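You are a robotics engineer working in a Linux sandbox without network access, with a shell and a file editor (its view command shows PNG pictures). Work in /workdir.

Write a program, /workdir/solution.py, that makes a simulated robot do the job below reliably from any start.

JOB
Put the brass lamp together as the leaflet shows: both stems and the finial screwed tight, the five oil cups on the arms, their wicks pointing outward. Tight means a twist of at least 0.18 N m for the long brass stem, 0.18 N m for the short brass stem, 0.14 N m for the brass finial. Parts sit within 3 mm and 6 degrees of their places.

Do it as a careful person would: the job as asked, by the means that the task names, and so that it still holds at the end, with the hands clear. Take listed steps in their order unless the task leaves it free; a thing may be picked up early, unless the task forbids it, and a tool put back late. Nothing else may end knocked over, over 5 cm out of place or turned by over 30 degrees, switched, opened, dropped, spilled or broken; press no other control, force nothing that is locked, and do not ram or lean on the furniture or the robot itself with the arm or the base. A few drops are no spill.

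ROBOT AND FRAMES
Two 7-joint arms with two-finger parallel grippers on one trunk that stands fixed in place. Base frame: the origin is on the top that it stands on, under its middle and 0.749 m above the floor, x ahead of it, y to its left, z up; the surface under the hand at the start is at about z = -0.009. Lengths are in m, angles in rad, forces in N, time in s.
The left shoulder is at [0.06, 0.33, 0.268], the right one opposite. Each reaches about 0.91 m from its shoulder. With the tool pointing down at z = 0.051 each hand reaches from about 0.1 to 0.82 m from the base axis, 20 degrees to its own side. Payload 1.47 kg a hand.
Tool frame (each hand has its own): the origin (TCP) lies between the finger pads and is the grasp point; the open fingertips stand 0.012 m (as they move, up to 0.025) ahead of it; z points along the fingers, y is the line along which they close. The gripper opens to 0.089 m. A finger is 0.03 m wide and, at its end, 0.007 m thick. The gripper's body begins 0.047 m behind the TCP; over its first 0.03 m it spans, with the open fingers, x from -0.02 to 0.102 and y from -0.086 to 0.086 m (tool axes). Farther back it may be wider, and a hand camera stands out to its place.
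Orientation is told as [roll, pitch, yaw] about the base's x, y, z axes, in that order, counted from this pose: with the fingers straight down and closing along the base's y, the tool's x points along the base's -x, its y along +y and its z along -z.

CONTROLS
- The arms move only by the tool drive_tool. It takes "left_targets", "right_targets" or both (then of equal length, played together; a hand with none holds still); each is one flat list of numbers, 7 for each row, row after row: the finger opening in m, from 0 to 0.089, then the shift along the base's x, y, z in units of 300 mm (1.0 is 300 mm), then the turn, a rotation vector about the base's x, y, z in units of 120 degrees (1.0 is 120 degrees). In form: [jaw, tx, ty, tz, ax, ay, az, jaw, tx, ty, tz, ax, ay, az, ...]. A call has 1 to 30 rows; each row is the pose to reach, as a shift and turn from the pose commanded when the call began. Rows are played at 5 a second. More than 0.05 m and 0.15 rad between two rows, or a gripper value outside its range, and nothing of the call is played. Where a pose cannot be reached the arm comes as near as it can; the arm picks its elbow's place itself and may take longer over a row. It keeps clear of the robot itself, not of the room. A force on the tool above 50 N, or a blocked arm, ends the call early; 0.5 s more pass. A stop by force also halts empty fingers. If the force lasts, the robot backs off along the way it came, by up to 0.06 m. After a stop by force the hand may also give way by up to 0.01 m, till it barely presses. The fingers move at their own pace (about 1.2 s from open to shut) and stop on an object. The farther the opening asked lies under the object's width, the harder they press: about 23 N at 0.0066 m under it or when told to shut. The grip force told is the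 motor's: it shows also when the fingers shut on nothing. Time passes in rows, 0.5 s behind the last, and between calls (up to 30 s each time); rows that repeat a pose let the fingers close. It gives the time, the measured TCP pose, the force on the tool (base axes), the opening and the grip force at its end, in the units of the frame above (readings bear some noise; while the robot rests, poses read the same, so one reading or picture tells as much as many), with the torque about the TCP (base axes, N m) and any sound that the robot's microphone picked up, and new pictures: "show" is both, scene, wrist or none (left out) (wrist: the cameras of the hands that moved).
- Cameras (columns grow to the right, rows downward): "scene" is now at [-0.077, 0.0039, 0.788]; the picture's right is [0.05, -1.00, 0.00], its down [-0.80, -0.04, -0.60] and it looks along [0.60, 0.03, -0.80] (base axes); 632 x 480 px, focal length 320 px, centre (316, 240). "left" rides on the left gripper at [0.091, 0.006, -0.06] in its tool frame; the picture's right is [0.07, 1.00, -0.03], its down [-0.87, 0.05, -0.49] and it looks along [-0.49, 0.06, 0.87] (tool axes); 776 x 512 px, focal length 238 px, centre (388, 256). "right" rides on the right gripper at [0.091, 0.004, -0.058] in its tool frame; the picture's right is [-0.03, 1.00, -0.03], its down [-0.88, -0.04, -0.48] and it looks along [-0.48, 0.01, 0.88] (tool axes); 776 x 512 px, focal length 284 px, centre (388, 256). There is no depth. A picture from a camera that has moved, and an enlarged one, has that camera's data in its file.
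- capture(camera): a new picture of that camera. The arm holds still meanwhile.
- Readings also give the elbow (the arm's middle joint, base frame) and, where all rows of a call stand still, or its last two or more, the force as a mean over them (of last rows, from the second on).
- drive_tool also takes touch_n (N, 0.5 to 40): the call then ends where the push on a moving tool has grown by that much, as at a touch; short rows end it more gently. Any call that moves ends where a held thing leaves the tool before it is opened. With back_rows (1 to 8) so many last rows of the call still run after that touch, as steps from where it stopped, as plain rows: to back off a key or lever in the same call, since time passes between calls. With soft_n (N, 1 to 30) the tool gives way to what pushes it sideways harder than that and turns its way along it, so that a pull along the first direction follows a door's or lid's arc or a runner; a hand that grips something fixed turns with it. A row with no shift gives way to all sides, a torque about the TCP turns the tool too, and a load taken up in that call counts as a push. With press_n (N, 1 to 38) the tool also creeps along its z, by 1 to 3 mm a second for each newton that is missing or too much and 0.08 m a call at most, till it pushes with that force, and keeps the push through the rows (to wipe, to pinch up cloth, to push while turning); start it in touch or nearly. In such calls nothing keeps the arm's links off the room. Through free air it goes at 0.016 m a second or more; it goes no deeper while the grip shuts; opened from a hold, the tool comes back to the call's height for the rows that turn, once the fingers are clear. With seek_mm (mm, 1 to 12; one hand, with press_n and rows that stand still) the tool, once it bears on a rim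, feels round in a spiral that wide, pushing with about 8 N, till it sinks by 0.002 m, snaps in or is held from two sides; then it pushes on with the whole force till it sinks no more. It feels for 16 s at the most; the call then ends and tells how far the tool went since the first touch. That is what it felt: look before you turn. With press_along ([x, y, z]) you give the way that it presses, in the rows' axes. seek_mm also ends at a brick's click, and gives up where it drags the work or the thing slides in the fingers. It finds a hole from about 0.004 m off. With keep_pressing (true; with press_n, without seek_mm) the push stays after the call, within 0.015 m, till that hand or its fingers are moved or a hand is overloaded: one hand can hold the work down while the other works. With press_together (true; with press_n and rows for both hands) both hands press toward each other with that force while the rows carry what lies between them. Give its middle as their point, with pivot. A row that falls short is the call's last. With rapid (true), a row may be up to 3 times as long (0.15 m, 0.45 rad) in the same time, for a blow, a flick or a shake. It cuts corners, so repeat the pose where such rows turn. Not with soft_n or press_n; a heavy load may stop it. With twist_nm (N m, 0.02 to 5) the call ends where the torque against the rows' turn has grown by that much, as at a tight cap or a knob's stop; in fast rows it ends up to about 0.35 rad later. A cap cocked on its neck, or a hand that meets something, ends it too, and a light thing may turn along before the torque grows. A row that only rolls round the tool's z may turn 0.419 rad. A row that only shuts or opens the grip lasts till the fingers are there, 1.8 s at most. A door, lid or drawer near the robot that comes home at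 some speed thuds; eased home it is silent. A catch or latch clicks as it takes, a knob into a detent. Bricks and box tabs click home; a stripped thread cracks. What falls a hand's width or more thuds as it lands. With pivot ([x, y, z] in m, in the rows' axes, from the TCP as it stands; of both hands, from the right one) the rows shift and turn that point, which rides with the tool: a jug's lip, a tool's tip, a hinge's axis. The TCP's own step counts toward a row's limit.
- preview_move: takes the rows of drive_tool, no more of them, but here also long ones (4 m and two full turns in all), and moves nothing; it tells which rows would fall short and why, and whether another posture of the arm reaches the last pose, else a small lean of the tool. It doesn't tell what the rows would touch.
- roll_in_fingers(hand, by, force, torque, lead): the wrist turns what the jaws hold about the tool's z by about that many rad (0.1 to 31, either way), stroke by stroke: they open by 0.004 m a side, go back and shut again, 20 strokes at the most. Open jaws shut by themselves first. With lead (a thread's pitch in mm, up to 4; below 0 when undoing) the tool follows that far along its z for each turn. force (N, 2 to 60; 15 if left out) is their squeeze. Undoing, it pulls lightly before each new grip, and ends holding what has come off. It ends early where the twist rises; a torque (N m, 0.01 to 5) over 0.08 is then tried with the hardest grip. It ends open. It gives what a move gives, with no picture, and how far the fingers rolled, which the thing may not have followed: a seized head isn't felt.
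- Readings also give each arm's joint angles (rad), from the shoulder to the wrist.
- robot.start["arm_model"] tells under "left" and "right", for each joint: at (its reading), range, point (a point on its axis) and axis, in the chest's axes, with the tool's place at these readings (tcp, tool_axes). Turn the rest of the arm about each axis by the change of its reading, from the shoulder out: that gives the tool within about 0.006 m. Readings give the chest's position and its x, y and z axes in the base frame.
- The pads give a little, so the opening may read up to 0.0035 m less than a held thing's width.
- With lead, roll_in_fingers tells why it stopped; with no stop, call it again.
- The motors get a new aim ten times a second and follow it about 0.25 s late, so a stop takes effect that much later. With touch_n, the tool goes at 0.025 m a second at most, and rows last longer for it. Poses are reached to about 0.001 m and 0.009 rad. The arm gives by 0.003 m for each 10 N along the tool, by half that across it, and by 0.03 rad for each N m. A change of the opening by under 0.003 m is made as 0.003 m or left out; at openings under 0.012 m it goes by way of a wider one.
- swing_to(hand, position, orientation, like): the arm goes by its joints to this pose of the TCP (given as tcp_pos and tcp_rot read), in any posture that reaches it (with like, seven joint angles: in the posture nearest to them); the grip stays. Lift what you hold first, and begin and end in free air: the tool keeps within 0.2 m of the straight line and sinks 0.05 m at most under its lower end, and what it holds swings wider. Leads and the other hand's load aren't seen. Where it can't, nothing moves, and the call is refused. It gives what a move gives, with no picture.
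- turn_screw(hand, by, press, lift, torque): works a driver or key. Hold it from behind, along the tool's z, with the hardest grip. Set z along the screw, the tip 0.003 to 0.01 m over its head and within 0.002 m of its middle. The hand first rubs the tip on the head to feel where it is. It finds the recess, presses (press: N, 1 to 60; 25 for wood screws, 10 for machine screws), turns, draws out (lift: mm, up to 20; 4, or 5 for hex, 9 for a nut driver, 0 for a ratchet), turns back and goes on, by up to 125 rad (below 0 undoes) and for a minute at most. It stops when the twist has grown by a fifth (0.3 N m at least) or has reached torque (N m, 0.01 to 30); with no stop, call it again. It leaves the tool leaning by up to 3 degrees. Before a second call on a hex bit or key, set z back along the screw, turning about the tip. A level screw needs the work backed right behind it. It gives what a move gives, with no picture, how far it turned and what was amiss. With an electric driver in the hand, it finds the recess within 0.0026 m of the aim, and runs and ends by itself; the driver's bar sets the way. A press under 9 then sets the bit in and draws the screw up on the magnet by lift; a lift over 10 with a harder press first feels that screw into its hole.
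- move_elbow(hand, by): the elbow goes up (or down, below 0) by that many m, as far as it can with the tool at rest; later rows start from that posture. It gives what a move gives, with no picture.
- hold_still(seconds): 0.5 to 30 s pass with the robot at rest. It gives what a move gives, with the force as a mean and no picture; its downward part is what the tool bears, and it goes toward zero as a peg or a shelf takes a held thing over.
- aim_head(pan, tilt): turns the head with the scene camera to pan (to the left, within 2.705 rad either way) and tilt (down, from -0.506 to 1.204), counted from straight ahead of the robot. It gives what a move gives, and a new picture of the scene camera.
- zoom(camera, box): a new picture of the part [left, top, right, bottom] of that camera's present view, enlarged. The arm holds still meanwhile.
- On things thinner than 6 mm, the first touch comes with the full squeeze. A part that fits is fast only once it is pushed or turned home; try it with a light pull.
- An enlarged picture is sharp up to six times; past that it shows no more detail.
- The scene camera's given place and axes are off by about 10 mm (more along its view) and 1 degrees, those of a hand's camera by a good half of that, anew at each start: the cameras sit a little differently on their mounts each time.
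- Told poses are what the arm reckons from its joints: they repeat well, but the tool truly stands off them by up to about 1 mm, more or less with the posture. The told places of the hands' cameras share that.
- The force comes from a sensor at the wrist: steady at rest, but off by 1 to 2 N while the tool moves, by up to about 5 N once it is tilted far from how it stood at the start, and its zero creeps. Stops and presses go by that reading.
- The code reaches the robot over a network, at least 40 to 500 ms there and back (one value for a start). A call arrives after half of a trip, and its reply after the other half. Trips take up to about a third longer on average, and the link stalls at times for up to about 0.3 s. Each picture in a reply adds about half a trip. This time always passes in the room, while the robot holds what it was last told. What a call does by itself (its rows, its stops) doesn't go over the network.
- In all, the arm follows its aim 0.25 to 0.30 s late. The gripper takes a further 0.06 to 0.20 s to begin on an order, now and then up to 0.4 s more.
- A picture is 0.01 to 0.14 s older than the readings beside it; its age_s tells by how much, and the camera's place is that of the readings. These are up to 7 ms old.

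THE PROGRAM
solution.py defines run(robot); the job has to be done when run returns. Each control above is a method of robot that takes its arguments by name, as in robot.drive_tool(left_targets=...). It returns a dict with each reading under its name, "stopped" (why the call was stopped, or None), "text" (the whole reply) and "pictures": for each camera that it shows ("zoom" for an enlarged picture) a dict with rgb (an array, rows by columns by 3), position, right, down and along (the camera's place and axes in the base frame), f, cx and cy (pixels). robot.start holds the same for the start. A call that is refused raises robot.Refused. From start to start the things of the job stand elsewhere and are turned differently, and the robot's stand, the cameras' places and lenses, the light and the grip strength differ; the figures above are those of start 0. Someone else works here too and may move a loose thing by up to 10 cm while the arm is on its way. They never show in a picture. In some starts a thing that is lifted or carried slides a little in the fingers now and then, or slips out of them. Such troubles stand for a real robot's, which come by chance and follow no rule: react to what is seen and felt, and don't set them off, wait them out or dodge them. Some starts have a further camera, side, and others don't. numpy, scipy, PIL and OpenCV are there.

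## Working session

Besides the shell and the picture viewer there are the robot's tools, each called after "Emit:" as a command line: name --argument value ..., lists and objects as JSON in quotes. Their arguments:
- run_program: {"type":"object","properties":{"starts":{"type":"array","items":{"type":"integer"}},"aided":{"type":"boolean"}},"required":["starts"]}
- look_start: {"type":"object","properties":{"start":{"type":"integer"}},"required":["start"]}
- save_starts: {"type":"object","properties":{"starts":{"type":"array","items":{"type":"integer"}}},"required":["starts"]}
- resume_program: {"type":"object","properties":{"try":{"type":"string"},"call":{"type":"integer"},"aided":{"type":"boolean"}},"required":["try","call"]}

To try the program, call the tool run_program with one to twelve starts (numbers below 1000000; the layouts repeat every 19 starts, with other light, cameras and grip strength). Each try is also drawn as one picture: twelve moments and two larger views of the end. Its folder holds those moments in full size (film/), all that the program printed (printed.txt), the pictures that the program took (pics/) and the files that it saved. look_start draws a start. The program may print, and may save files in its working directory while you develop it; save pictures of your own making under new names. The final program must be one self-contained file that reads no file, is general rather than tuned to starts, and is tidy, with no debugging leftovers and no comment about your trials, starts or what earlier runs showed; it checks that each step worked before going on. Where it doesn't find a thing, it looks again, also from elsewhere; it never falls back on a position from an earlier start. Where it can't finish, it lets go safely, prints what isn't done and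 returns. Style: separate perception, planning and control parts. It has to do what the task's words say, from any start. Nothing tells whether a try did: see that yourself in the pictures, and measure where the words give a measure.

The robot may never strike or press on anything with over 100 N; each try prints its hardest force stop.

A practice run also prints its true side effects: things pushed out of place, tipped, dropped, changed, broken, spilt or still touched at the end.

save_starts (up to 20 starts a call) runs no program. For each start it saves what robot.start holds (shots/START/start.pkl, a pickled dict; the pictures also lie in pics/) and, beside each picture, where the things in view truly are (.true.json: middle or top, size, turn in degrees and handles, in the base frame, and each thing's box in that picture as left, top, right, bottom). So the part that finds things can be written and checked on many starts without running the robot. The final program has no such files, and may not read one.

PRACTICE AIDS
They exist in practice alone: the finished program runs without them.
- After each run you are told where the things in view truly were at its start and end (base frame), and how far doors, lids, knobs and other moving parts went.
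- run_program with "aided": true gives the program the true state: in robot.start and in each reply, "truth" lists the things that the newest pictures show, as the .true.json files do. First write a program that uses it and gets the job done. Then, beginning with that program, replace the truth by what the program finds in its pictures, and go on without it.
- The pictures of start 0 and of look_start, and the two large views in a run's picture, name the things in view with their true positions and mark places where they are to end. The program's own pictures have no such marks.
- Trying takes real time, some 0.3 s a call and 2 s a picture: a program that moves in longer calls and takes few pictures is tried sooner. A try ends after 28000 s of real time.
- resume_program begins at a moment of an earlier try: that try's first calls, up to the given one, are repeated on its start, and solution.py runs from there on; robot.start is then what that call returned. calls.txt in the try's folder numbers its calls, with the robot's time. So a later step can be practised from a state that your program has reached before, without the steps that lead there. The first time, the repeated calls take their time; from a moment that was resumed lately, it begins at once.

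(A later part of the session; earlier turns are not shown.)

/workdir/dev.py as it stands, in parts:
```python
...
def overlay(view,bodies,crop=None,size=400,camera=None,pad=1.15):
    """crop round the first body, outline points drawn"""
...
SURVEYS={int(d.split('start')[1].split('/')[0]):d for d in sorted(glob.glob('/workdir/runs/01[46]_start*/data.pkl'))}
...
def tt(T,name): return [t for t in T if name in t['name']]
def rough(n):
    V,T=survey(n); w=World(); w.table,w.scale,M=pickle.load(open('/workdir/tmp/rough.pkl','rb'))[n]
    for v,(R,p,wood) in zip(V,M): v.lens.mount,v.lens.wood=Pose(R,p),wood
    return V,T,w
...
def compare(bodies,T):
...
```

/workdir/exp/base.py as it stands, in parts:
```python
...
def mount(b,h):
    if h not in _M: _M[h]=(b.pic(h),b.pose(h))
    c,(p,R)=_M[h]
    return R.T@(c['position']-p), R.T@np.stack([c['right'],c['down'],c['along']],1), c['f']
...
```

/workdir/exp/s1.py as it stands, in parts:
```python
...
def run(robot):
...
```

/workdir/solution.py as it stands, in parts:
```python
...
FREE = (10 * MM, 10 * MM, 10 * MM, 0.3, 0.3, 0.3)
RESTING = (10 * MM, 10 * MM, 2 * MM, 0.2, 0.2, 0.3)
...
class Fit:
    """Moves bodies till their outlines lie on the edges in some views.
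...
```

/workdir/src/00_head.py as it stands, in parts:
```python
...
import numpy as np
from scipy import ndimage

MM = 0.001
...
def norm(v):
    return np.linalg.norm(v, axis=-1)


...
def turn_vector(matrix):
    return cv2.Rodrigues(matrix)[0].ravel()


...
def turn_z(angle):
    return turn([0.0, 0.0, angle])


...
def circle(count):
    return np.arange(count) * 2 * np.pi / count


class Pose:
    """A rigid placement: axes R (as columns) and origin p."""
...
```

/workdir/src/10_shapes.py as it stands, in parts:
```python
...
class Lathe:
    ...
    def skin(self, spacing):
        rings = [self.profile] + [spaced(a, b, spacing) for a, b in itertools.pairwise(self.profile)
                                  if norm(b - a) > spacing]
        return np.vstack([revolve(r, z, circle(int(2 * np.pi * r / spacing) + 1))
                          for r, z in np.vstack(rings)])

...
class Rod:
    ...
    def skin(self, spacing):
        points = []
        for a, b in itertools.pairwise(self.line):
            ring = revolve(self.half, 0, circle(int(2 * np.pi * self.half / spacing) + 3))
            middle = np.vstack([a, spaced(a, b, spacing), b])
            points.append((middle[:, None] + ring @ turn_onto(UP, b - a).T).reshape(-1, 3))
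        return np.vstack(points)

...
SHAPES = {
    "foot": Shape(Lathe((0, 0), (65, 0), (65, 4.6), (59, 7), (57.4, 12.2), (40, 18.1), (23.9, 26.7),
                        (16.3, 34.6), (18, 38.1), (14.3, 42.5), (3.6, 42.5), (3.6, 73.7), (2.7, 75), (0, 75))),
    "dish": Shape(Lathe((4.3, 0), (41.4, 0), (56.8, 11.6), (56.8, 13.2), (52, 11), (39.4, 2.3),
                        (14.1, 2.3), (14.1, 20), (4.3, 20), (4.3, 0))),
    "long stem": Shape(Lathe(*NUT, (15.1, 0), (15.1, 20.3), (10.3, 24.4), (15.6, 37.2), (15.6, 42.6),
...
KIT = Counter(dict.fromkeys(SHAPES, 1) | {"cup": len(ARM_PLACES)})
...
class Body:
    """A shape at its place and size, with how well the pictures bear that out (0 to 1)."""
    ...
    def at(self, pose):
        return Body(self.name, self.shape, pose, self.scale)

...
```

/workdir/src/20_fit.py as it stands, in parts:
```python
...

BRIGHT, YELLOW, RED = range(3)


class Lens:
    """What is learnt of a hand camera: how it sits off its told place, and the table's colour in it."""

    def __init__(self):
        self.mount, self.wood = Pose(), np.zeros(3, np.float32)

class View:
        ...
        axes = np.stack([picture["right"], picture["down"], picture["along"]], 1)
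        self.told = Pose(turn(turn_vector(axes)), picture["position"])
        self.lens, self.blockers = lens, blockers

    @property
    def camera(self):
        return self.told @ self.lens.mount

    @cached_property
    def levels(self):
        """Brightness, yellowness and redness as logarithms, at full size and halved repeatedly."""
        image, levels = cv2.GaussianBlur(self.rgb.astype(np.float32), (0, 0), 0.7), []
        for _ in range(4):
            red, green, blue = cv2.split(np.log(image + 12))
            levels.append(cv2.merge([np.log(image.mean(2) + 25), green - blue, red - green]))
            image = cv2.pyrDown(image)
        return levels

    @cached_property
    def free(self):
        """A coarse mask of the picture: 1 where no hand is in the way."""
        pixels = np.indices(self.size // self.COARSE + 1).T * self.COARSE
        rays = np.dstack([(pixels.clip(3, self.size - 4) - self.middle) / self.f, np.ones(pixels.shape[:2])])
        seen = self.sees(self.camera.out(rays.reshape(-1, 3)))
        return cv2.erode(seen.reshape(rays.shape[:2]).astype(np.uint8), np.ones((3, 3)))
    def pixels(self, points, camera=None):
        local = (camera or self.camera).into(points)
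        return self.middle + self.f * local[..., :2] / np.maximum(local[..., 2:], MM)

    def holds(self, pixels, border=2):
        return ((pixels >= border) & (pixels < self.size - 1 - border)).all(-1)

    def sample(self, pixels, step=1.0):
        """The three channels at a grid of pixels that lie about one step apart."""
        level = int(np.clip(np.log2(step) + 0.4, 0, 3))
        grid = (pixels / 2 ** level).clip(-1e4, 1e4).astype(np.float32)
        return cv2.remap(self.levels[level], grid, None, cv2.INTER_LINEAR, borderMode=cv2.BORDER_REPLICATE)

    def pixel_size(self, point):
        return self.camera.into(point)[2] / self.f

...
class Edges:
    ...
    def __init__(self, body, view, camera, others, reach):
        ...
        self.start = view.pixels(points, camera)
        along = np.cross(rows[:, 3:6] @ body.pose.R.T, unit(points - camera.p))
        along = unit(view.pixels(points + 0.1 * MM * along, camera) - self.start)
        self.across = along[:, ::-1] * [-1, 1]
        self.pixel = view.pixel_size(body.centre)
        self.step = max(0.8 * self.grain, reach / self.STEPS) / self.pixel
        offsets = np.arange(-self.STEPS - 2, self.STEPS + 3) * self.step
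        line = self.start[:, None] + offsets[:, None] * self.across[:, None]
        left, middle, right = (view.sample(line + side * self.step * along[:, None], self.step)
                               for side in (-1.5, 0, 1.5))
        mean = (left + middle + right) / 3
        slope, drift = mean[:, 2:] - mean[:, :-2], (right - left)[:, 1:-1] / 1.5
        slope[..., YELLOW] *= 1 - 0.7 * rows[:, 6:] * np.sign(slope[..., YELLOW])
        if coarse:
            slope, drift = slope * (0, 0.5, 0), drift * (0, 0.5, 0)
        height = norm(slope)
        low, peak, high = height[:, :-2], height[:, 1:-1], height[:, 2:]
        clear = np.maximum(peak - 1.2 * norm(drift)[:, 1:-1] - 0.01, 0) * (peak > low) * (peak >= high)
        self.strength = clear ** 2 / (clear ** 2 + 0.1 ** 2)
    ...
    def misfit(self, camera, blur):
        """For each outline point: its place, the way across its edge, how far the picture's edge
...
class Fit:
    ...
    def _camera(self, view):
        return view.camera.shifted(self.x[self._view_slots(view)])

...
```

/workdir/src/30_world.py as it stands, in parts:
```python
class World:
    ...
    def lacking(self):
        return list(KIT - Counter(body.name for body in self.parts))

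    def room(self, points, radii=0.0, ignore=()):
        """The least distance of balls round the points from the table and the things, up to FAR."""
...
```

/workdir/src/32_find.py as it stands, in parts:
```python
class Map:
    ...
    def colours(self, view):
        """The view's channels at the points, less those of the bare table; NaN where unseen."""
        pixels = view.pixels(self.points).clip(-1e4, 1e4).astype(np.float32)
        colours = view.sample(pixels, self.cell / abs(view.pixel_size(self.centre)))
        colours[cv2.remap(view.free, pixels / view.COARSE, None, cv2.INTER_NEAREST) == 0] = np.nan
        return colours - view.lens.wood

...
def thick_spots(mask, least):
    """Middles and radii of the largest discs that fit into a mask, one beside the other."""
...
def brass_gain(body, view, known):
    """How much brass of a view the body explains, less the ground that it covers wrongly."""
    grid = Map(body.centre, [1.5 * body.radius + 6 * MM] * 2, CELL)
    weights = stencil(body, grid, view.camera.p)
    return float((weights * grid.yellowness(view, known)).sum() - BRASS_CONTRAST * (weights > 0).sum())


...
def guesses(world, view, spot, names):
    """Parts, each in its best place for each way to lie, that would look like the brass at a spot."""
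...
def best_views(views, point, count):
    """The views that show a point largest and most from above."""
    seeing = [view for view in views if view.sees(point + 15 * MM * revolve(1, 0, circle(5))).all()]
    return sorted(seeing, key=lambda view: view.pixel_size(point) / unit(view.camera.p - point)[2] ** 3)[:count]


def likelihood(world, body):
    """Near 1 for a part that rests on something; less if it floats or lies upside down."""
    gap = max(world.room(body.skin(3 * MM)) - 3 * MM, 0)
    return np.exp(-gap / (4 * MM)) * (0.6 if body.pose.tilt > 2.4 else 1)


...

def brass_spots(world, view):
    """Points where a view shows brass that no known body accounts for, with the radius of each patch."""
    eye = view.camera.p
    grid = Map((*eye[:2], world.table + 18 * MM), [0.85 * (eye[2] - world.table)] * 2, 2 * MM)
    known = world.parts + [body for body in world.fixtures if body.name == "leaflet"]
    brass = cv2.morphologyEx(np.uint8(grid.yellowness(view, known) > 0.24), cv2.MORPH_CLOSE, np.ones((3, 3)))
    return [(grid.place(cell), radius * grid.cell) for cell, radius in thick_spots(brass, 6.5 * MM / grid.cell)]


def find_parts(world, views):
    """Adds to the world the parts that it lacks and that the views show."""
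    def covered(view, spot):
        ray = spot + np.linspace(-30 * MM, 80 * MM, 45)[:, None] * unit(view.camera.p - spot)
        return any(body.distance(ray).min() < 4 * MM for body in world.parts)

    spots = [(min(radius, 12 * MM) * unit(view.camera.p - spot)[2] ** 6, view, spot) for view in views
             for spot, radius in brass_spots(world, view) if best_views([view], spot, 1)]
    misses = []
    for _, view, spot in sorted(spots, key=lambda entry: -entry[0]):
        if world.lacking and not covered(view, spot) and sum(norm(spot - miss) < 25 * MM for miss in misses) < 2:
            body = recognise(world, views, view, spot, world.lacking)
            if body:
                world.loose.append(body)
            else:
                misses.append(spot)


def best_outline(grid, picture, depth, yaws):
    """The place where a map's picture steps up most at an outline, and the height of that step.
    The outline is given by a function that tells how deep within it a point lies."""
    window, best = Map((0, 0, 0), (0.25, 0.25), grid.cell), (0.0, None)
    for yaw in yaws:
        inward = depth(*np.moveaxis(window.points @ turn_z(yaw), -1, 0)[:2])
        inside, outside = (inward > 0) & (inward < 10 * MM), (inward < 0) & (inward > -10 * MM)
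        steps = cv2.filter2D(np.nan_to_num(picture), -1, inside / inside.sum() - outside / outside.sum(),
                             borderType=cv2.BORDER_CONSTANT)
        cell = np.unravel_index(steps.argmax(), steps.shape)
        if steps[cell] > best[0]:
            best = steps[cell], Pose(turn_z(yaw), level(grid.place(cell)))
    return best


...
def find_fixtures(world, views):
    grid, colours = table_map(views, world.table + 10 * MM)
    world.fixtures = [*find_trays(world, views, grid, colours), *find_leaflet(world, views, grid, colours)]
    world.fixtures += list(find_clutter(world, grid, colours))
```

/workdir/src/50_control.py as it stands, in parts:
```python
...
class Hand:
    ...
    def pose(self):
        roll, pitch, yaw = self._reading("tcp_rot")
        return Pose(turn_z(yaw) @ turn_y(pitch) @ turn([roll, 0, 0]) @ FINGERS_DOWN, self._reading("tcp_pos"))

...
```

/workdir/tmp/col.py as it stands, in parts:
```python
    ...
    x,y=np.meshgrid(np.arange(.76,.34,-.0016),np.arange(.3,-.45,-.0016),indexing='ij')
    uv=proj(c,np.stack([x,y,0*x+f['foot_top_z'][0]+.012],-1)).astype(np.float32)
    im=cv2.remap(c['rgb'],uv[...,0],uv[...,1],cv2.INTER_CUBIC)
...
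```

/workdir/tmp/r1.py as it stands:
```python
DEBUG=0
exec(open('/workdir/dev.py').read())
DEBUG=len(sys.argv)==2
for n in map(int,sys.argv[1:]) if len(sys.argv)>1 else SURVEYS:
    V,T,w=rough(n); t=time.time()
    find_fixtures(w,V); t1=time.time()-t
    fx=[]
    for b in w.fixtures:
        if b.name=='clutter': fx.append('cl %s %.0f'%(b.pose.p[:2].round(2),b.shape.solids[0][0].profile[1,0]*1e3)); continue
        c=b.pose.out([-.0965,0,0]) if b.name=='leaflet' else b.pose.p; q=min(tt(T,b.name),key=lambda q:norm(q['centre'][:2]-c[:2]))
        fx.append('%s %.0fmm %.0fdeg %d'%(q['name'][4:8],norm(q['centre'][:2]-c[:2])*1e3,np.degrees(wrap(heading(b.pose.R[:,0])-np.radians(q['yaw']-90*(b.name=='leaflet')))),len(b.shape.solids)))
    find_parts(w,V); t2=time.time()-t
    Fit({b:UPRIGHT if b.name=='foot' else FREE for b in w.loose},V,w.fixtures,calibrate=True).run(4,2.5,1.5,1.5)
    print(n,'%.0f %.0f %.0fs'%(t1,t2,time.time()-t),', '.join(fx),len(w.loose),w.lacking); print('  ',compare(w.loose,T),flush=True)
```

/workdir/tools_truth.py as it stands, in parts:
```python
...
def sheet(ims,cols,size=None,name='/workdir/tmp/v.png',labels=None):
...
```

View /workdir/tmp/v.png

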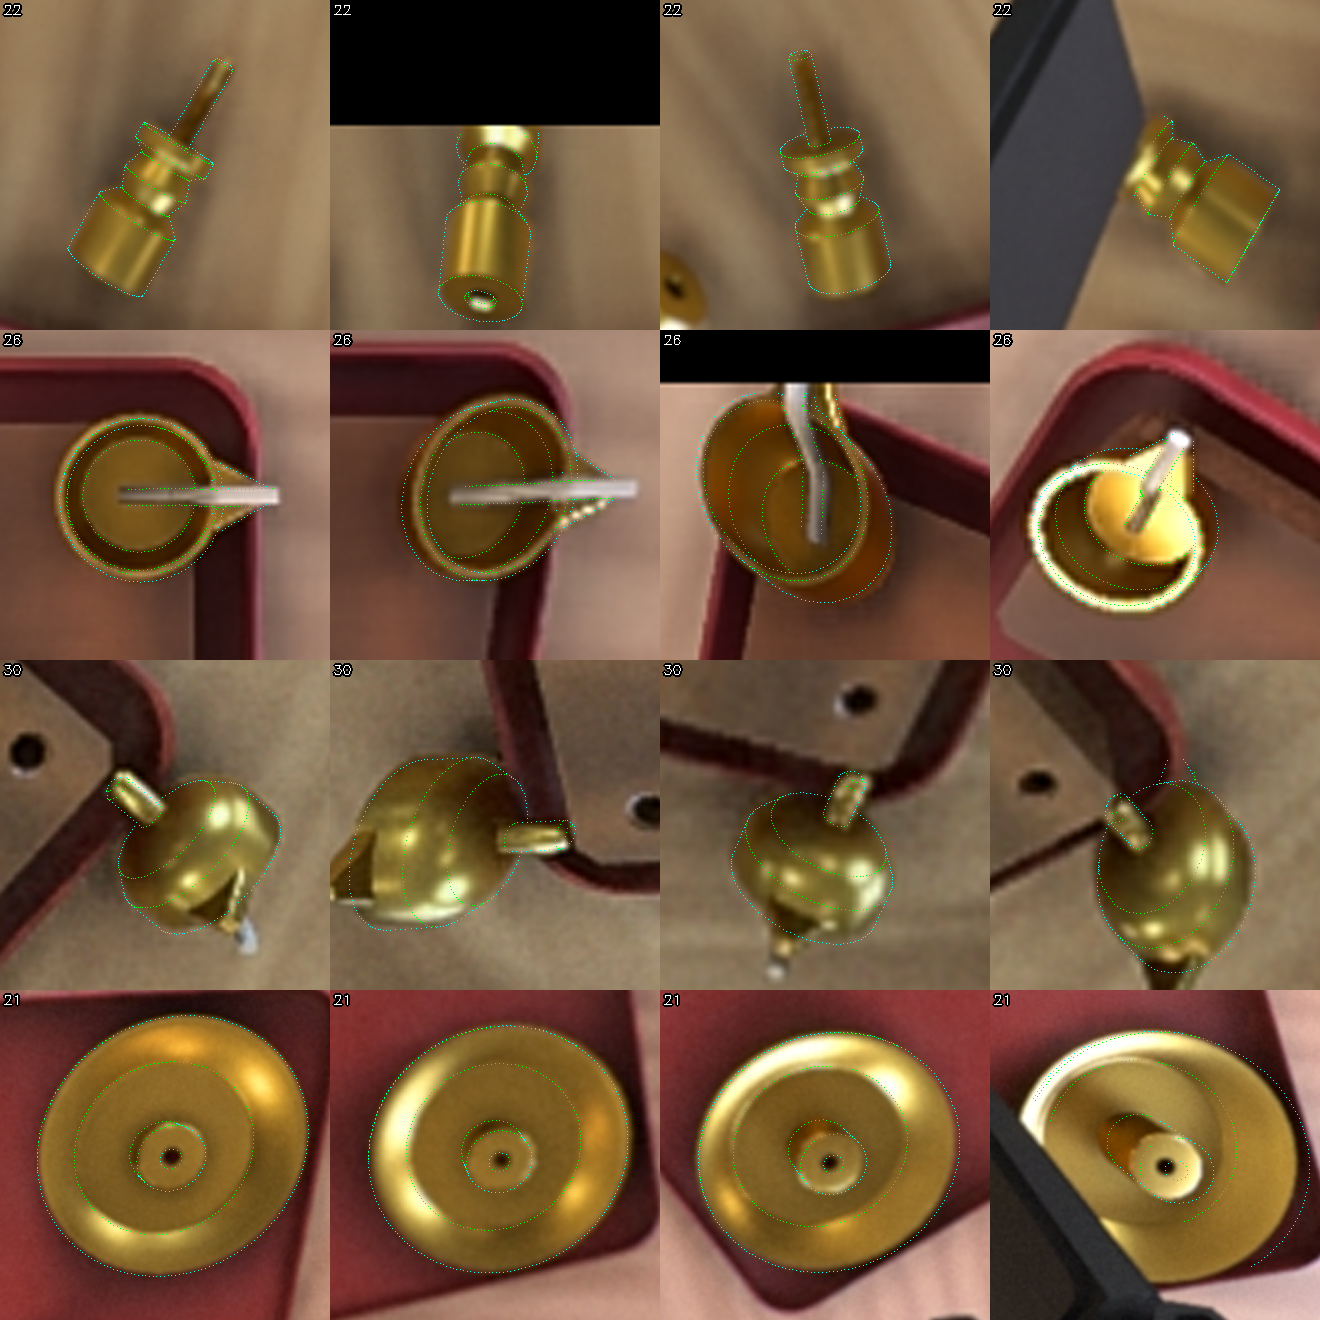

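```bash
cd /workdir && cat > tmp/r3.py <<'E'
DEBUG=0
exec(open('/workdir/dev.py').read())
for n in SURVEYS:
    V,T,w=rough(n)
    out=[]
    for vs in (V[:6],V[6:]):
      for name,r in (('foot',.04),('long',.008)):
        c=np.array(tt(T,name)[0]['centre'])
        g=Map(c,(r,r),.002)
        y=np.array([g.colours(v)[...,YELLOW] for v in vs])
        out.append(np.nanpercentile(y,[25,50,75]).round(2))
    print(n,*out,V[0].lens.wood)
E
python tmp/r3.py
```

```text
0 [0.17 0.43 0.49] [0.33 0.44 0.51] [-0.1   0.34  0.48] [0.03 0.32 0.44] [5.1111 0.4549 0.214 ]
13 [0.13 0.31 0.37] [0.26 0.33 0.38] [-0.02  0.29  0.37] [0.34 0.37 0.42] [4.9878 0.4294 0.2429]
21 [0.3  0.64 0.73] [0.36 0.48 0.52] [0.   0.43 0.67] [0.47 0.51 0.55] [5.0724 0.1823 0.2891]
22 [0.15 0.39 0.46] [0.29 0.51 0.57] [0.03 0.4  0.52] [0.59 0.66 0.72] [5.0044 0.2756 0.1772]
26 [0.31 0.53 0.58] [0.57 0.64 0.71] [-0.    0.45  0.63] [0.73 0.78 0.82] [5.087  0.1067 0.2564]
27 [0.09 0.36 0.42] [0.51 0.55 0.62] [0.11 0.43 0.48] [0.57 0.63 0.72] [4.9737 0.1721 0.2427]
29 [0.35 0.53 0.57] [0.47 0.5  0.56] [-0.06  0.36  0.55] [0.51 0.54 0.59] [5.2158 0.184  0.2718]
30 [0.23 0.61 0.69] [0.3  0.42 0.46] [0.11 0.57 0.67] [0.39 0.43 0.45] [5.0373 0.2329 0.2674]
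31 [0.44 0.6  0.66] [0.45 0.51 0.53] [-0.02  0.41  0.71] [0.62 0.64 0.65] [5.125  0.09   0.3115]
35 [0.14 0.49 0.56] [0.54 0.62 0.66] [-0.    0.37  0.5 ] [0.55 0.58 0.61] [5.1159 0.1161 0.3463]
```

```bash
cd /workdir && python - <<'E'
p='src/32_find.py'; s=open(p).read()
a=s.index('def likelihood('); b=s.index('def brass_spots(')
s=s[:a]+'''def merit(world, views, body):
    """How well a fitted part explains the views. It counts less if it would float, be sunk in the
    table or lie upside down."""
    if body.support < 0.27:
        return 0.0
    gain = np.mean([brass_gain(body, view, world.parts) for view in views])
    gap = max(world.room(body.skin(3 * MM)), world.table - body.lowest, 3 * MM) - 3 * MM
    return body.support ** 2 * gain * np.exp(-gap / (4 * MM)) * (0.5 if body.pose.tilt > 2.4 else 1)


def recognise(world, views, view, spot, names):
    """The parts that could explain the brass at a spot: for each name, the merit and the body."""
    views, readings = best_views(views, spot, 4) or [view], {}

    def consider(body):
        Fit({body: RESTING}, views, world.bodies).run(6, 4, 2)
        score = merit(world, views, body)
        if score > readings.get(body.name, (3,))[0]:
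            readings[body.name] = score, body

    for guess in guesses(world, view, spot, names):
        consider(guess)
    if readings and max(readings, key=lambda name: readings[name][0]) == "cup":
        cup = readings["cup"][1]
        for spin in circle(8)[1:]:
            consider(cup.at(cup.pose @ Pose(turn_z(spin))))
    if DEBUG: print('   ',spot.round(3),[(b.name,round(np.degrees(b.pose.tilt)),round(b.support,2),round(sc)) for sc,b in readings.values()])
    return readings


'''+s[b:]
s=s.replace("thick_spots(brass, 6.5 * MM / grid.cell)","thick_spots(brass, 5 * MM / grid.cell)")
a=s.index('    misses = []'); b=s.index('def best_outline')
s=s[:a]+'''    lacking, known, found, misses = world.lacking, len(world.loose), [], []
    for _, view, spot in sorted(spots, key=lambda entry: -entry[0]):
        if not covered(view, spot) and sum(norm(spot - miss) < 25 * MM for miss in misses) < 2:
            if readings := recognise(world, views, view, spot, lacking):
                found.append(readings)
                world.loose.append(max(readings.values(), key=lambda reading: reading[0])[1])
            else:
                misses.append(spot)
    names = list(lacking.elements())
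    merits = np.reshape([readings.get(name, (0,))[0] for readings in found for name in names], (-1, len(names)))
    pairs = zip(*optimize.linear_sum_assignment(np.sqrt(merits), maximize=True))
    world.loose[known:] = [found[row][names[column]][1] for row, column in pairs if merits[row, column]]


'''+s[b:]
open(p,'w').write(s)
p='src/30_world.py'; s=open(p).read()
s=s.replace("return list(KIT - Counter(body.name for body in self.parts))","return KIT - Counter(body.name for body in self.parts)")
open(p,'w').write(s)
p='src/00_head.py'; s=open(p).read()
s=s.replace("import ndimage","import ndimage, optimize")
open(p,'w').write(s)
E
sed -i 's/run(4,2.5,1.5,1.5)/run(12,8,5,3,2,1.5)/; s/fx.append(.cl %s.*continue/continue/' tmp/r1.py
export OMP_NUM_THREADS=1 OPENBLAS_NUM_THREADS=1; (python tmp/r1.py 0 13 21 22 26 > tmp/o1 2>&1 &  python tmp/r1.py 27 29 30 31 35 > tmp/o2 2>&1; wait); cat tmp/o1 tmp/o2
```

```text
0 3 26 29s stem 1mm -0deg 8, cup  1mm -0deg 6, s la 3mm 0deg 4 12 Counter()
   foo 0.1/0 lon 0.8/-1 dis 1.3/1 fin 0.8/-0 sho 1.3/-0 cup 1.4/6 !![-0.1 -0.  -1.4] col 2.1/1 cup 0.3/6 !![0.3 0.2 0. ] cup 0.8/7 !![-0.4  0.5 -0.4] cup 1.3/1 cup 1.9/8 !![-1.6 -0.7 -0.5] whe 1.8/0
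13 2 27 30s stem 1mm -0deg 8, cup  2mm 0deg 6, s la 3mm 0deg 4 12 Counter()
   dis 2.1/1 foo 0.7/0 sho 0.6/0 lon 1.5/0 col 1.0/1 fin 0.8/1 cup 0.9/1 cup 0.5/0 cup 1.1/0 cup 0.8/0 cup 0.8/-3 whe 2.7/0 !![-0.5  1.8  2. ]
21 3 32 35s stem 2mm -0deg 8, cup  1mm -0deg 6, s la 3mm -0deg 4 11 Counter({'dish': 1})
   col 1.3/5 !![-1.2  0.4 -0.1] foo 1.3/1 whe 1.1/0 lon 1.3/0 sho 1.0/1 cup 1.0/4 !![-0.6 -0.8  0.4] cup 0.8/2 cup 2.0/1 cup 2.0/6 !![-1.6 -0.3  1.1] fin 0.5/-2 cup 1.4/4 !![-1.2 -0.4  0.3]
22 3 28 32s stem 0mm -1deg 8, cup  1mm -0deg 6, s la 3mm 0deg 4 12 Counter()
   col 1.1/3 foo 1.4/0 whe 1.6/0 dis 0.8/2 lon 1.1/-1 sho 1.4/1 cup 0.9/-2 fin 0.8/-0 cup 0.3/0 cup 0.7/6 !![-0.1  0.2 -0.7] cup 0.7/4 cup 0.5/2
26 3 27 30s stem 1mm -1deg 8, cup  6mm -0deg 6, s la 2mm -0deg 4 11 Counter({'cup': 1})
   dis 1.0/1 cup 1.0/4 !![0.9 0.4 0. ] whe 0.6/-1 foo 0.8/0 fin 0.7/1 col 0.7/2 lon 0.5/-0 cup 1.0/6 !![-0.9  0.3 -0.4] cup 1.2/1 cup 0.8/2 sho 0.4/1
27 3 26 29s stem 0mm 0deg 8, cup  1mm 0deg 6, s la 3mm 0deg 4 12 Counter()
   foo 1.2/0 lon 1.6/1 dis 0.3/0 sho 1.5/-2 fin 1.9/0 col 0.9/1 cup 0.4/6 !![ 0.2  0.2 -0.3] cup 0.4/1 cup 1.5/4 !![0.8 0.3 1.3] cup 1.2/7 !![-0.4 -0.7  1. ] whe 0.4/0 cup 0.6/5 !![ 0.3 -0.1 -0.5]
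29 2 29 33s stem 1mm -0deg 8, cup  0mm 0deg 6, s la 4mm 0deg 4 12 Counter()
   cup 0.9/0 lon 1.1/-0 fin 0.5/-2 foo 1.2/0 whe 1.1/0 col 1.2/3 cup 0.8/0 cup 0.7/0 sho 0.7/1 cup 1.0/2 dis 1.8/2 cup 0.5/1
30 3 28 30s stem 1mm 0deg 8, cup  0mm 0deg 6, s la 4mm 0deg 4 12 Counter()
   col 2.9/2 !![-0.3 -2.   2. ] foo 1.6/0 sho 2.5/-1 !![ 0.2 -2.2 -1.2] lon 2.0/-1 dis 3.0/1 !![ 0.5 -1.8  2.3] cup 0.8/2 fin 2.3/-0 cup 0.7/0 cup 1.0/1 whe 1.8/-0 cup 1.1/1 cup 1.7/-11 !![ 0.1 -0.3 -1.6]
31 2 30 33s stem 1mm 0deg 8, cup  0mm 0deg 6, s la 1mm 0deg 4 12 Counter()
   foo 0.6/0 col 1.2/1 whe 1.7/0 cup 1.0/0 fin 0.2/-2 cup 0.9/1 cup 1.1/0 cup 0.7/1 sho 0.9/-0 cup 1.1/0 lon 0.1/0 dis 2.0/1
35 3 29 32s stem 1mm 0deg 8, cup  1mm -0deg 6, s la 4mm -0deg 4 12 Counter()
   foo 1.6/0 cup 1.4/1 col 0.9/1 lon 1.5/0 cup 1.2/4 sho 0.5/-1 cup 1.9/6 !![-1.7 -0.8 -0.1] whe 2.2/0 fin 1.4/-1 cup 1.0/1 cup 0.8/2 dis 2.0/2
```

```bash
cd /workdir && export OMP_NUM_THREADS=1 OPENBLAS_NUM_THREADS=1; (python tmp/r1.py 21 > tmp/o1 2>&1 &  python tmp/r1.py 26 > tmp/o2 2>&1; wait); cat tmp/o1 tmp/o2 | grep '^    \[' | cut -c1-170; rm -f tmp/v.png; cat > tmp/r2.py <<'E'
DEBUG=0
exec(open('/workdir/dev.py').read())
ims=[];lab=[]
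n=21
V,T,w=rough(n)
D=[Body(k,SHAPES[k],Pose(p=[*tt(T,k)[0]['centre'][:2],tt(T,k)[0]['foot_top_z'][0]]),w.scale) for k in ('foot','dish')]
print([d.pose.p for d in D])
for v in (V[0],V[6]): print(v.lens.mount.p*1e3,np.degrees(turn_vector(v.lens.mount.R)))
for d in D:
  for v in V:
    if v.holds(v.pixels(d.centre),-20): ims.append(overlay(v,[d],size=220)); lab.append(V.index(v))
F=Fit(dict.fromkeys(D,UPRIGHT),V,calibrate=True).run(24,16,10,6,3)
for v in (V[0],V[6]): print(v.lens.mount.p*1e3,np.degrees(turn_vector(v.lens.mount.R)))
print([(d.pose.p,d.support,d.scale) for d in D])
sheet(ims,6,labels=lab)
E
python tmp/r2.py
```

```text
    [ 0.644 -0.381  0.006] [('collar', 4, 0.42, 28)]
    [0.657 0.037 0.006] [('foot', 0, 0.6, 412)]
    [0.597 0.296 0.006] [('wheel', 0, 0.56, 169)]
    [ 0.448 -0.122  0.006] [('long stem', 89, 0.38, 34)]
    [ 0.496 -0.41   0.006] [('foot', 1, 0.31, 141)]
    [ 0.524 -0.304  0.006] [('short stem', 91, 0.38, 33), ('finial', 89, 0.34, 9)]
    [0.519 0.217 0.006] [('cup', 0, 0.52, 35)]
    [0.682 0.206 0.006] [('cup', 2, 0.53, 22), ('long stem', 5, 0.31, 3)]
    [0.562 0.188 0.006] [('collar', 26, 0.27, 6), ('cup', 1, 0.56, 31)]
    [0.627 0.169 0.006] [('cup', 2, 0.52, 30)]
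    [ 0.584 -0.155  0.006] [('finial', 94, 0.4, 18)]
    [0.744 0.174 0.006] [('cup', 1, 0.46, 25)]
    [0.599 0.207 0.006] []
    [0.613 0.209 0.006] []
    [0.673 0.215 0.006] []
    [ 0.464 -0.284  0.01 ] [('foot', 3, 0.37, 207), ('dish', 0, 0.73, 776)]
    [0.643 0.227 0.01 ] [('collar', 7, 0.29, 11)]
    [0.486 0.246 0.01 ] [('collar', 8, 0.31, 12), ('long stem', 3, 0.28, 4), ('cup', 1, 0.58, 36)]
    [0.545 0.403 0.01 ] [('wheel', 3, 0.47, 93)]
    [0.584 0.06  0.01 ] [('foot', 0, 0.57, 418)]
    [ 0.581 -0.076  0.01 ] [('finial', 99, 0.57, 49)]
    [ 0.578 -0.293  0.01 ] [('collar', 1, 0.7, 133)]
    [ 0.413 -0.088  0.01 ] [('long stem', 88, 0.55, 90)]
    [0.581 0.261 0.01 ] [('cup', 2, 0.55, 36)]
    [0.4  0.22 0.01] [('cup', 65, 0.48, 25)]
    [0.544 0.214 0.01 ] [('collar', 15, 0.29, 11), ('cup', 1, 0.53, 30)]
    [ 0.516 -0.186  0.01 ] [('short stem', 92, 0.58, 106), ('finial', 90, 0.48, 49)]
    [0.485 0.259 0.01 ] []
[array([ 0.681,  0.017, -0.009]), array([ 0.5  , -0.409, -0.005])]
[-3.0494 -5.1886  5.1352] [-0.2071  0.1831  0.2186]
[-1.4847 -0.8786  9.1486] [ 0.4685 -0.2069 -0.684 ]
[-3.0036 -5.4002  5.6851] [-0.2064  0.1798  0.2333]
[-1.6197 -0.9007  9.7359] [ 0.4869 -0.2019 -0.7243]
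[(array([ 0.6829,  0.0168, -0.0124]), 0.5485864044079295, np.float64(0.9556022714534624)), (array([ 0.5   , -0.4088,  0.0004]), 0.5101219880148645, np.float64(0.9556022714534624))]
```

View /workdir/tmp/v.png

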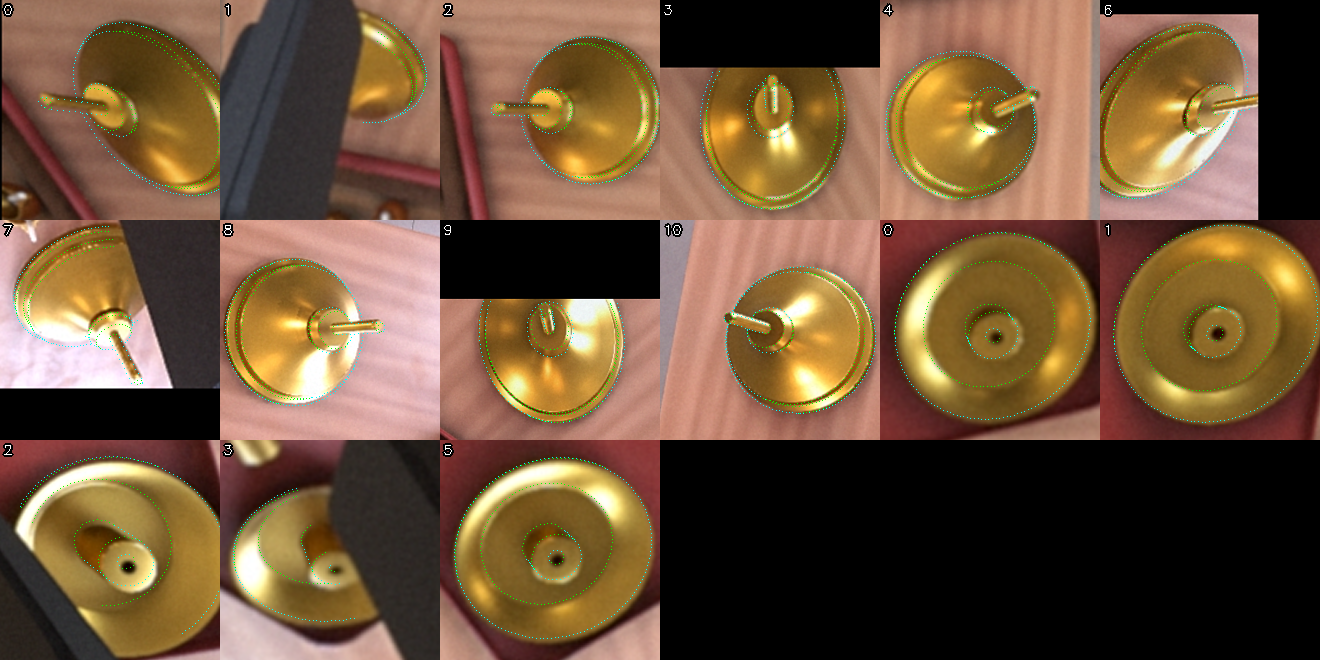

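```bash
cd /workdir && cat > tmp/r3.py <<'E'
DEBUG=0
exec(open('/workdir/dev.py').read())
for n in (21,30,27):
    S=pickle.load(open(SURVEYS[n],'rb'))
    print(n,[k for k in S[0]['cam'] if k!='rgb'],S[0]['cam']['f'],S[6]['cam']['f'])
    print([round(s['cam'].get('age_s',-1),2) for s in S]); print([round(norm(s['err'])*1e3,1) for s in S])
E
python tmp/r3.py; head -20 runs/016_start21/calls.txt | cut -c1-150
```

```text
21 ['position', 'right', 'down', 'along', 'f', 'cx', 'cy', 'age_s'] 241.6 288.4
[0.03, 0.04, 0.04, 0.03, 0.03, 0.01, 0.03, 0.05, 0.05, 0.04, 0.04, 0.03]
[np.float64(1.0), np.float64(0.7), np.float64(0.5), np.float64(0.7), np.float64(0.5), np.float64(1.2), np.float64(1.1), np.float64(0.6), np.float64(1.5), np.float64(1.1), np.float64(0.8), np.float64(1.2)]
30 ['position', 'right', 'down', 'along', 'f', 'cx', 'cy', 'age_s'] 280.4 287.0
[0.05, 0.05, 0.05, 0.02, 0.03, 0.04, 0.03, 0.03, 0.05, 0.03, 0.03, 0.02]
[np.float64(0.6), np.float64(1.0), np.float64(0.2), np.float64(0.6), np.float64(1.1), np.float64(0.5), np.float64(0.9), np.float64(1.0), np.float64(0.6), np.float64(1.2), np.float64(0.7), np.float64(1.1)]
27 ['position', 'right', 'down', 'along', 'f', 'cx', 'cy', 'age_s'] 277.8 273.2
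[0.03, 0.05, 0.03, 0.05, 0.02, 0.05, 0.02, 0.04, 0.03, 0.04, 0.03, 0.03]
[np.float64(0.2), np.float64(0.3), np.float64(0.6), np.float64(1.0), np.float64(0.8), np.float64(1.1), np.float64(1.0), np.float64(0.8), np.float64(0.3), np.float64(0.8), np.float64(0.4), np.float64(1.0)]
1 1.1 s drive_tool
2 2.5 s drive_tool
3 4.4 s swing_to
4 10.5 s drive_tool
5 16.6 s drive_tool
6 17.9 s drive_tool
7 18.3 s capture
8 21.6 s drive_tool
9 21.9 s capture
10 25.3 s drive_tool
11 25.6 s capture
12 28.3 s drive_tool
13 28.7 s capture
14 30.4 s swing_to
15 32.8 s drive_tool
16 33.2 s capture
17 36.3 s drive_tool
18 36.7 s capture
19 40.5 s drive_tool
20 42.0 s drive_tool
```

```bash
cd /workdir && cat > tmp/r3.py <<'E'
DEBUG=0
exec(open('/workdir/dev.py').read())
import os
for n in map(int,sys.argv[1:]):
    V,T,w=rough(n)
    find_fixtures(w,V)
    f='/workdir/tmp/parts%d.pkl'%n
    if not os.path.exists(f):
        w.loose=[Body(k,SHAPES[k],Pose(p=[*tt(T,k)[0]['centre'][:2],tt(T,k)[0]['foot_top_z'][0]]),w.scale) for k in ('foot','dish')]
        find_parts(w,V); pickle.dump([(b.name,b.pose.R,b.pose.p) for b in w.loose],open(f,'wb'))
    P=pickle.load(open(f,'rb'))
    for k in (.98,.99,1,1.01,1.02):
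        V,T,w2=rough(n)
        for v in V: v.f*=k
        B=[Body(a,SHAPES[a],Pose(R,p),w.scale) for a,R,p in P]
        F=Fit({b:UPRIGHT if b.name in('foot','dish') else FREE for b in B},V,w.fixtures,calibrate=True).run(8,5,3,2,1.5)
        sup=[np.concatenate([e.misfit(F._camera(e.view),.5*MM)[3] for e in F.edges if e.view in vs]).mean() for vs in (V[:6],V[6:])]
        print(n,k,np.round(sup,3),'viewshift %.2f'%(F.x[-36:].std()*1e3),'scale %.3f/%.3f'%(B[0].scale,tt(T,'foot')[0]['size'][0]/.13),(V[0].lens.mount.p*1e3).round(1),(V[6].lens.mount.p*1e3).round(1),compare(B[:2],T))
E
export OMP_NUM_THREADS=1 OPENBLAS_NUM_THREADS=1; (python tmp/r3.py 21 27 13 > tmp/o1 2>&1 &  python tmp/r3.py 30 22 35 > tmp/o2 2>&1; wait); cat tmp/o1 tmp/o2
```

```text
21 0.98 [0.398 0.535] viewshift 0.60 scale 0.950/0.954 [-4.1 -4.7 10.4] [-0.9  0.1 13.6] foo 0.9/0 dis 4.7/0 !![1.1 0.2 4.6]
21 0.99 [0.401 0.537] viewshift 0.51 scale 0.951/0.954 [-3.8 -5.3  8. ] [-0.9 -0.3 11.1] foo 1.1/0 dis 4.4/0 !![1.  0.  4.3]
21 1 [0.399 0.537] viewshift 0.45 scale 0.952/0.954 [-3.3 -5.6  5.7] [-1.  -0.8  8.5] foo 1.5/0 dis 3.9/0 !![0.8 0.1 3.8]
21 1.01 [0.397 0.534] viewshift 0.43 scale 0.953/0.954 [-2.9 -6.   3.4] [-1.  -1.2  6. ] foo 1.8/0 dis 3.4/0 !![0.6 0.1 3.4]
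21 1.02 [0.39  0.533] viewshift 0.47 scale 0.954/0.954 [-2.6 -6.3  0.9] [-1.  -1.4  3.5] foo 2.2/0 dis 3.1/0 !![0.4 0.  3. ]
27 0.98 [0.581 0.504] viewshift 0.66 scale 0.991/0.992 [-1.1  0.1  4.8] [ 4.6 -0.2 10.4] foo 1.3/0 dis 0.6/0
27 0.99 [0.587 0.506] viewshift 0.54 scale 0.991/0.992 [-1.1 -0.2  1.8] [ 4.2 -0.9  7.8] foo 1.2/0 dis 0.3/0
27 1 [0.589 0.507] viewshift 0.44 scale 0.991/0.992 [-1.  -0.6 -1.1] [ 4.  -1.5  5.2] foo 1.2/0 dis 0.3/0
27 1.01 [0.586 0.508] viewshift 0.41 scale 0.991/0.992 [-1.  -0.9 -3.9] [ 3.7 -2.   2.5] foo 1.2/0 dis 0.5/0
27 1.02 [0.58  0.506] viewshift 0.48 scale 0.991/0.992 [-0.9 -1.3 -6.8] [ 3.6 -2.4 -0.2] foo 1.2/0 dis 0.6/0
13 0.98 [0.578 0.584] viewshift 0.59 scale 1.016/1.015 [-3.3  1.6 19.2] [ 1.7 -0.9 -1.5] foo 0.8/0 dis 1.9/0
13 0.99 [0.585 0.588] viewshift 0.54 scale 1.016/1.015 [-3.5  1.4 16.4] [ 1.5 -1.5 -4.2] foo 0.7/0 dis 2.0/0
13 1 [0.588 0.59 ] viewshift 0.52 scale 1.016/1.015 [-3.6  1.1 13.8] [ 1.4 -1.9 -6.9] foo 0.6/0 dis 2.1/0
13 1.01 [0.588 0.589] viewshift 0.56 scale 1.016/1.015 [-3.5  0.8 11.1] [ 1.3 -2.3 -9.6] foo 0.6/0 dis 2.3/0
13 1.02 [0.586 0.585] viewshift 0.62 scale 1.016/1.015 [-3.5  0.6  8.4] [  1.1  -2.7 -12.2] foo 0.6/0 dis 2.6/0 !![ 1.1 -0.6  2.3]
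30 0.98 [0.483 0.571] viewshift 0.88 scale 1.015/1.015 [2.5 9.2 6.3] [-4.7  0.1  5.4] foo 1.4/0 dis 2.6/0 !![ 0.6 -1.8  1.8]
30 0.99 [0.486 0.575] viewshift 0.79 scale 1.015/1.015 [2.5 8.9 3.4] [-4.8 -0.4  2.9] foo 1.4/0 dis 2.8/0 !![ 0.5 -1.8  2.1]
30 1 [0.488 0.578] viewshift 0.74 scale 1.015/1.015 [2.6 8.4 0.7] [-4.9 -0.9  0.4] foo 1.5/0 dis 2.8/0 !![ 0.5 -1.8  2.1]
30 1.01 [0.488 0.577] viewshift 0.74 scale 1.015/1.015 [ 2.7  8.1 -2. ] [-5.  -1.3 -2.1] foo 1.7/0 dis 2.9/0 !![ 0.6 -1.7  2.2]
30 1.02 [0.487 0.575] viewshift 0.78 scale 1.016/1.015 [ 2.7  7.7 -4.6] [-5.1 -1.8 -4.6] foo 1.9/0 dis 2.9/0 !![ 0.6 -1.7  2.3]
22 0.98 [0.429 0.596] viewshift 0.63 scale 0.913/0.915 [ 1.6 -2.7 11.9] [7.6 3.9 2. ] foo 1.1/0 dis 0.9/0
22 0.99 [0.432 0.598] viewshift 0.54 scale 0.913/0.915 [ 1.8 -3.   9.3] [ 7.4  3.7 -0.7] foo 1.2/0 dis 0.8/0
22 1 [0.434 0.602] viewshift 0.48 scale 0.914/0.915 [ 2.1 -3.3  6.5] [ 7.2  3.3 -3.3] foo 1.4/0 dis 0.7/0
22 1.01 [0.437 0.601] viewshift 0.48 scale 0.914/0.915 [ 2.4 -3.6  3.8] [ 6.8  2.9 -6.2] foo 1.5/0 dis 0.8/0
22 1.02 [0.436 0.599] viewshift 0.51 scale 0.914/0.915 [ 2.4 -4.   1. ] [ 6.6  2.4 -8.6] foo 1.7/0 dis 0.6/0
35 0.98 [0.567 0.548] viewshift 0.49 scale 1.011/1.015 [ 4.4 -0.2 18.6] [ 0.5 -2.  -7.3] foo 1.7/0 dis 2.0/0
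35 0.99 [0.57  0.552] viewshift 0.48 scale 1.010/1.015 [ 4.2 -0.6 15.8] [ 0.3 -2.3 -9.8] foo 1.5/0 dis 1.7/0
35 1 [0.572 0.554] viewshift 0.54 scale 1.010/1.015 [ 4.3 -0.9 13.4] [  0.1  -2.8 -12.4] foo 1.8/0 dis 1.7/0
35 1.01 [0.571 0.552] viewshift 0.63 scale 1.010/1.015 [ 4.4 -1.3 11.1] [ -0.1  -3.1 -14.9] foo 2.0/0 dis 1.7/0
35 1.02 [0.564 0.548] viewshift 0.69 scale 1.011/1.015 [ 4.7 -1.6  8.7] [ -0.3  -3.3 -17.3] foo 2.3/0 dis 1.8/0
```

```bash
cd /workdir && python - <<'E'
p='src/20_fit.py'; s=open(p).read()
a=s.index('    @cached_property\n    def levels'); b=s.index('    @cached_property\n    def free')
s=s[:a]+'''    @cached_property
    def levels(self):
        """The picture at full size and halved repeatedly."""
        levels = [cv2.GaussianBlur(self.rgb.astype(np.float32), (0, 0), 0.7)]
        for _ in range(3):
            levels.append(cv2.pyrDown(levels[-1]))
        return levels

'''+s[b:]
s=s.replace('''BRIGHT, YELLOW, RED = range(3)
''','''BRIGHT, YELLOW, RED = range(3)


def channels(rgb):
    """Brightness, yellowness and redness, as logarithms."""
    red, green, blue = np.moveaxis(np.log(rgb + 12), -1, 0)
    return np.stack([np.log(rgb.mean(-1) + 25), green - blue, red - green], -1)
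''')
s=s.replace('"""The three channels at a grid','"""The colours at a grid')
s=s.replace('''        left, middle, right = (view.sample(line + side * self.step * along[:, None], self.step)
                               for side in (-1.5, 0, 1.5))
''','''        lines = np.array([view.sample(line + side * self.step * along[:, None], self.step)
                          for side in (-1.5, 0, 1.5)])
        # Taken on a faded copy, the logarithms don't pull a blurred edge to its dark side.
        fade = 1 if coarse else 0.1
        left, middle, right = channels(fade * lines + (1 - fade) * lines[1].mean(1, keepdims=True)) / fade
''')
open(p,'w').write(s)
p='src/32_find.py'; s=open(p).read()
s=s.replace("colours = view.sample(pixels, self.cell / abs(view.pixel_size(self.centre)))","colours = channels(view.sample(pixels, self.cell / abs(view.pixel_size(self.centre))))")
open(p,'w').write(s)
E
sed -i 's/for k in (.98,.99,1,1.01,1.02):/for k in (.5,1,1.5):/; s/for v in V: v.f\*=k/Fit.VIEW_DOUBT=k*MM/' tmp/r3.py
export OMP_NUM_THREADS=1 OPENBLAS_NUM_THREADS=1; (python tmp/r3.py 21 27 13 > tmp/o1 2>&1 &  python tmp/r3.py 30 22 35 > tmp/o2 2>&1; wait); cat tmp/o1 tmp/o2
```

```text
21 0.5 [0.457 0.604] viewshift 0.32 scale 0.953/0.954 [-3.8 -6.3  5.1] [-0.8 -0.6  7.7] foo 0.5/0 dis 2.2/0
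21 1 [0.457 0.604] viewshift 0.42 scale 0.953/0.954 [-3.9 -6.5  5.2] [-0.9 -0.5  7.9] foo 0.6/0 dis 2.2/0
21 1.5 [0.457 0.604] viewshift 0.49 scale 0.953/0.954 [-3.9 -6.6  5.3] [-1.  -0.4  8. ] foo 0.7/0 dis 2.2/0
27 0.5 [0.613 0.552] viewshift 0.27 scale 0.990/0.992 [-1.5 -1.1 -1.8] [ 3.7 -1.3  5.6] foo 0.9/0 dis 0.2/0
27 1 [0.613 0.551] viewshift 0.29 scale 0.990/0.992 [-1.5 -1.1 -1.7] [ 3.7 -1.3  5.6] foo 0.9/0 dis 0.2/0
27 1.5 [0.613 0.551] viewshift 0.30 scale 0.990/0.992 [-1.5 -1.1 -1.7] [ 3.7 -1.3  5.6] foo 0.9/0 dis 0.2/0
13 0.5 [0.622 0.617] viewshift 0.36 scale 1.015/1.015 [-4.2  0.4 13.4] [ 1.7 -1.8 -6.5] foo 0.9/0 dis 1.7/0
13 1 [0.621 0.617] viewshift 0.38 scale 1.015/1.015 [-4.2  0.4 13.3] [ 1.7 -1.8 -6.6] foo 0.9/0 dis 1.8/0
13 1.5 [0.621 0.617] viewshift 0.38 scale 1.015/1.015 [-4.2  0.4 13.3] [ 1.7 -1.8 -6.6] foo 0.9/0 dis 1.8/0
30 0.5 [0.533 0.612] viewshift 0.31 scale 1.015/1.015 [2.  7.8 0.4] [-4.9 -1.   0.8] foo 1.2/0 dis 1.9/0
30 1 [0.533 0.612] viewshift 0.35 scale 1.015/1.015 [2.1 7.7 0.3] [-5.  -0.9  0.7] foo 1.2/0 dis 2.1/0
30 1.5 [0.533 0.611] viewshift 0.38 scale 1.015/1.015 [2.1 7.7 0.3] [-5.  -0.8  0.6] foo 1.1/0 dis 2.2/0
22 0.5 [0.496 0.653] viewshift 0.27 scale 0.912/0.915 [ 1.4 -3.8  5.6] [ 7.4  3.5 -3.7] foo 0.8/0 dis 0.9/0
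22 1 [0.496 0.653] viewshift 0.30 scale 0.912/0.915 [ 1.5 -3.9  5.7] [ 7.4  3.6 -3.6] foo 0.8/0 dis 0.9/0
22 1.5 [0.496 0.653] viewshift 0.32 scale 0.912/0.915 [ 1.5 -3.9  5.7] [ 7.4  3.6 -3.6] foo 0.9/0 dis 0.8/0
35 0.5 [0.606 0.62 ] viewshift 0.45 scale 1.012/1.015 [ 4.  -0.9 13.3] [  0.4  -2.5 -12.8] foo 1.6/0 dis 0.8/0
35 1 [0.606 0.621] viewshift 0.52 scale 1.012/1.015 [ 3.9 -1.  13.4] [  0.4  -2.4 -12.6] foo 1.6/0 dis 1.0/0
35 1.5 [0.606 0.62 ] viewshift 0.56 scale 1.012/1.015 [ 3.9 -1.2 13.6] [  0.3  -2.3 -12.5] foo 1.7/0 dis 1.2/0
```

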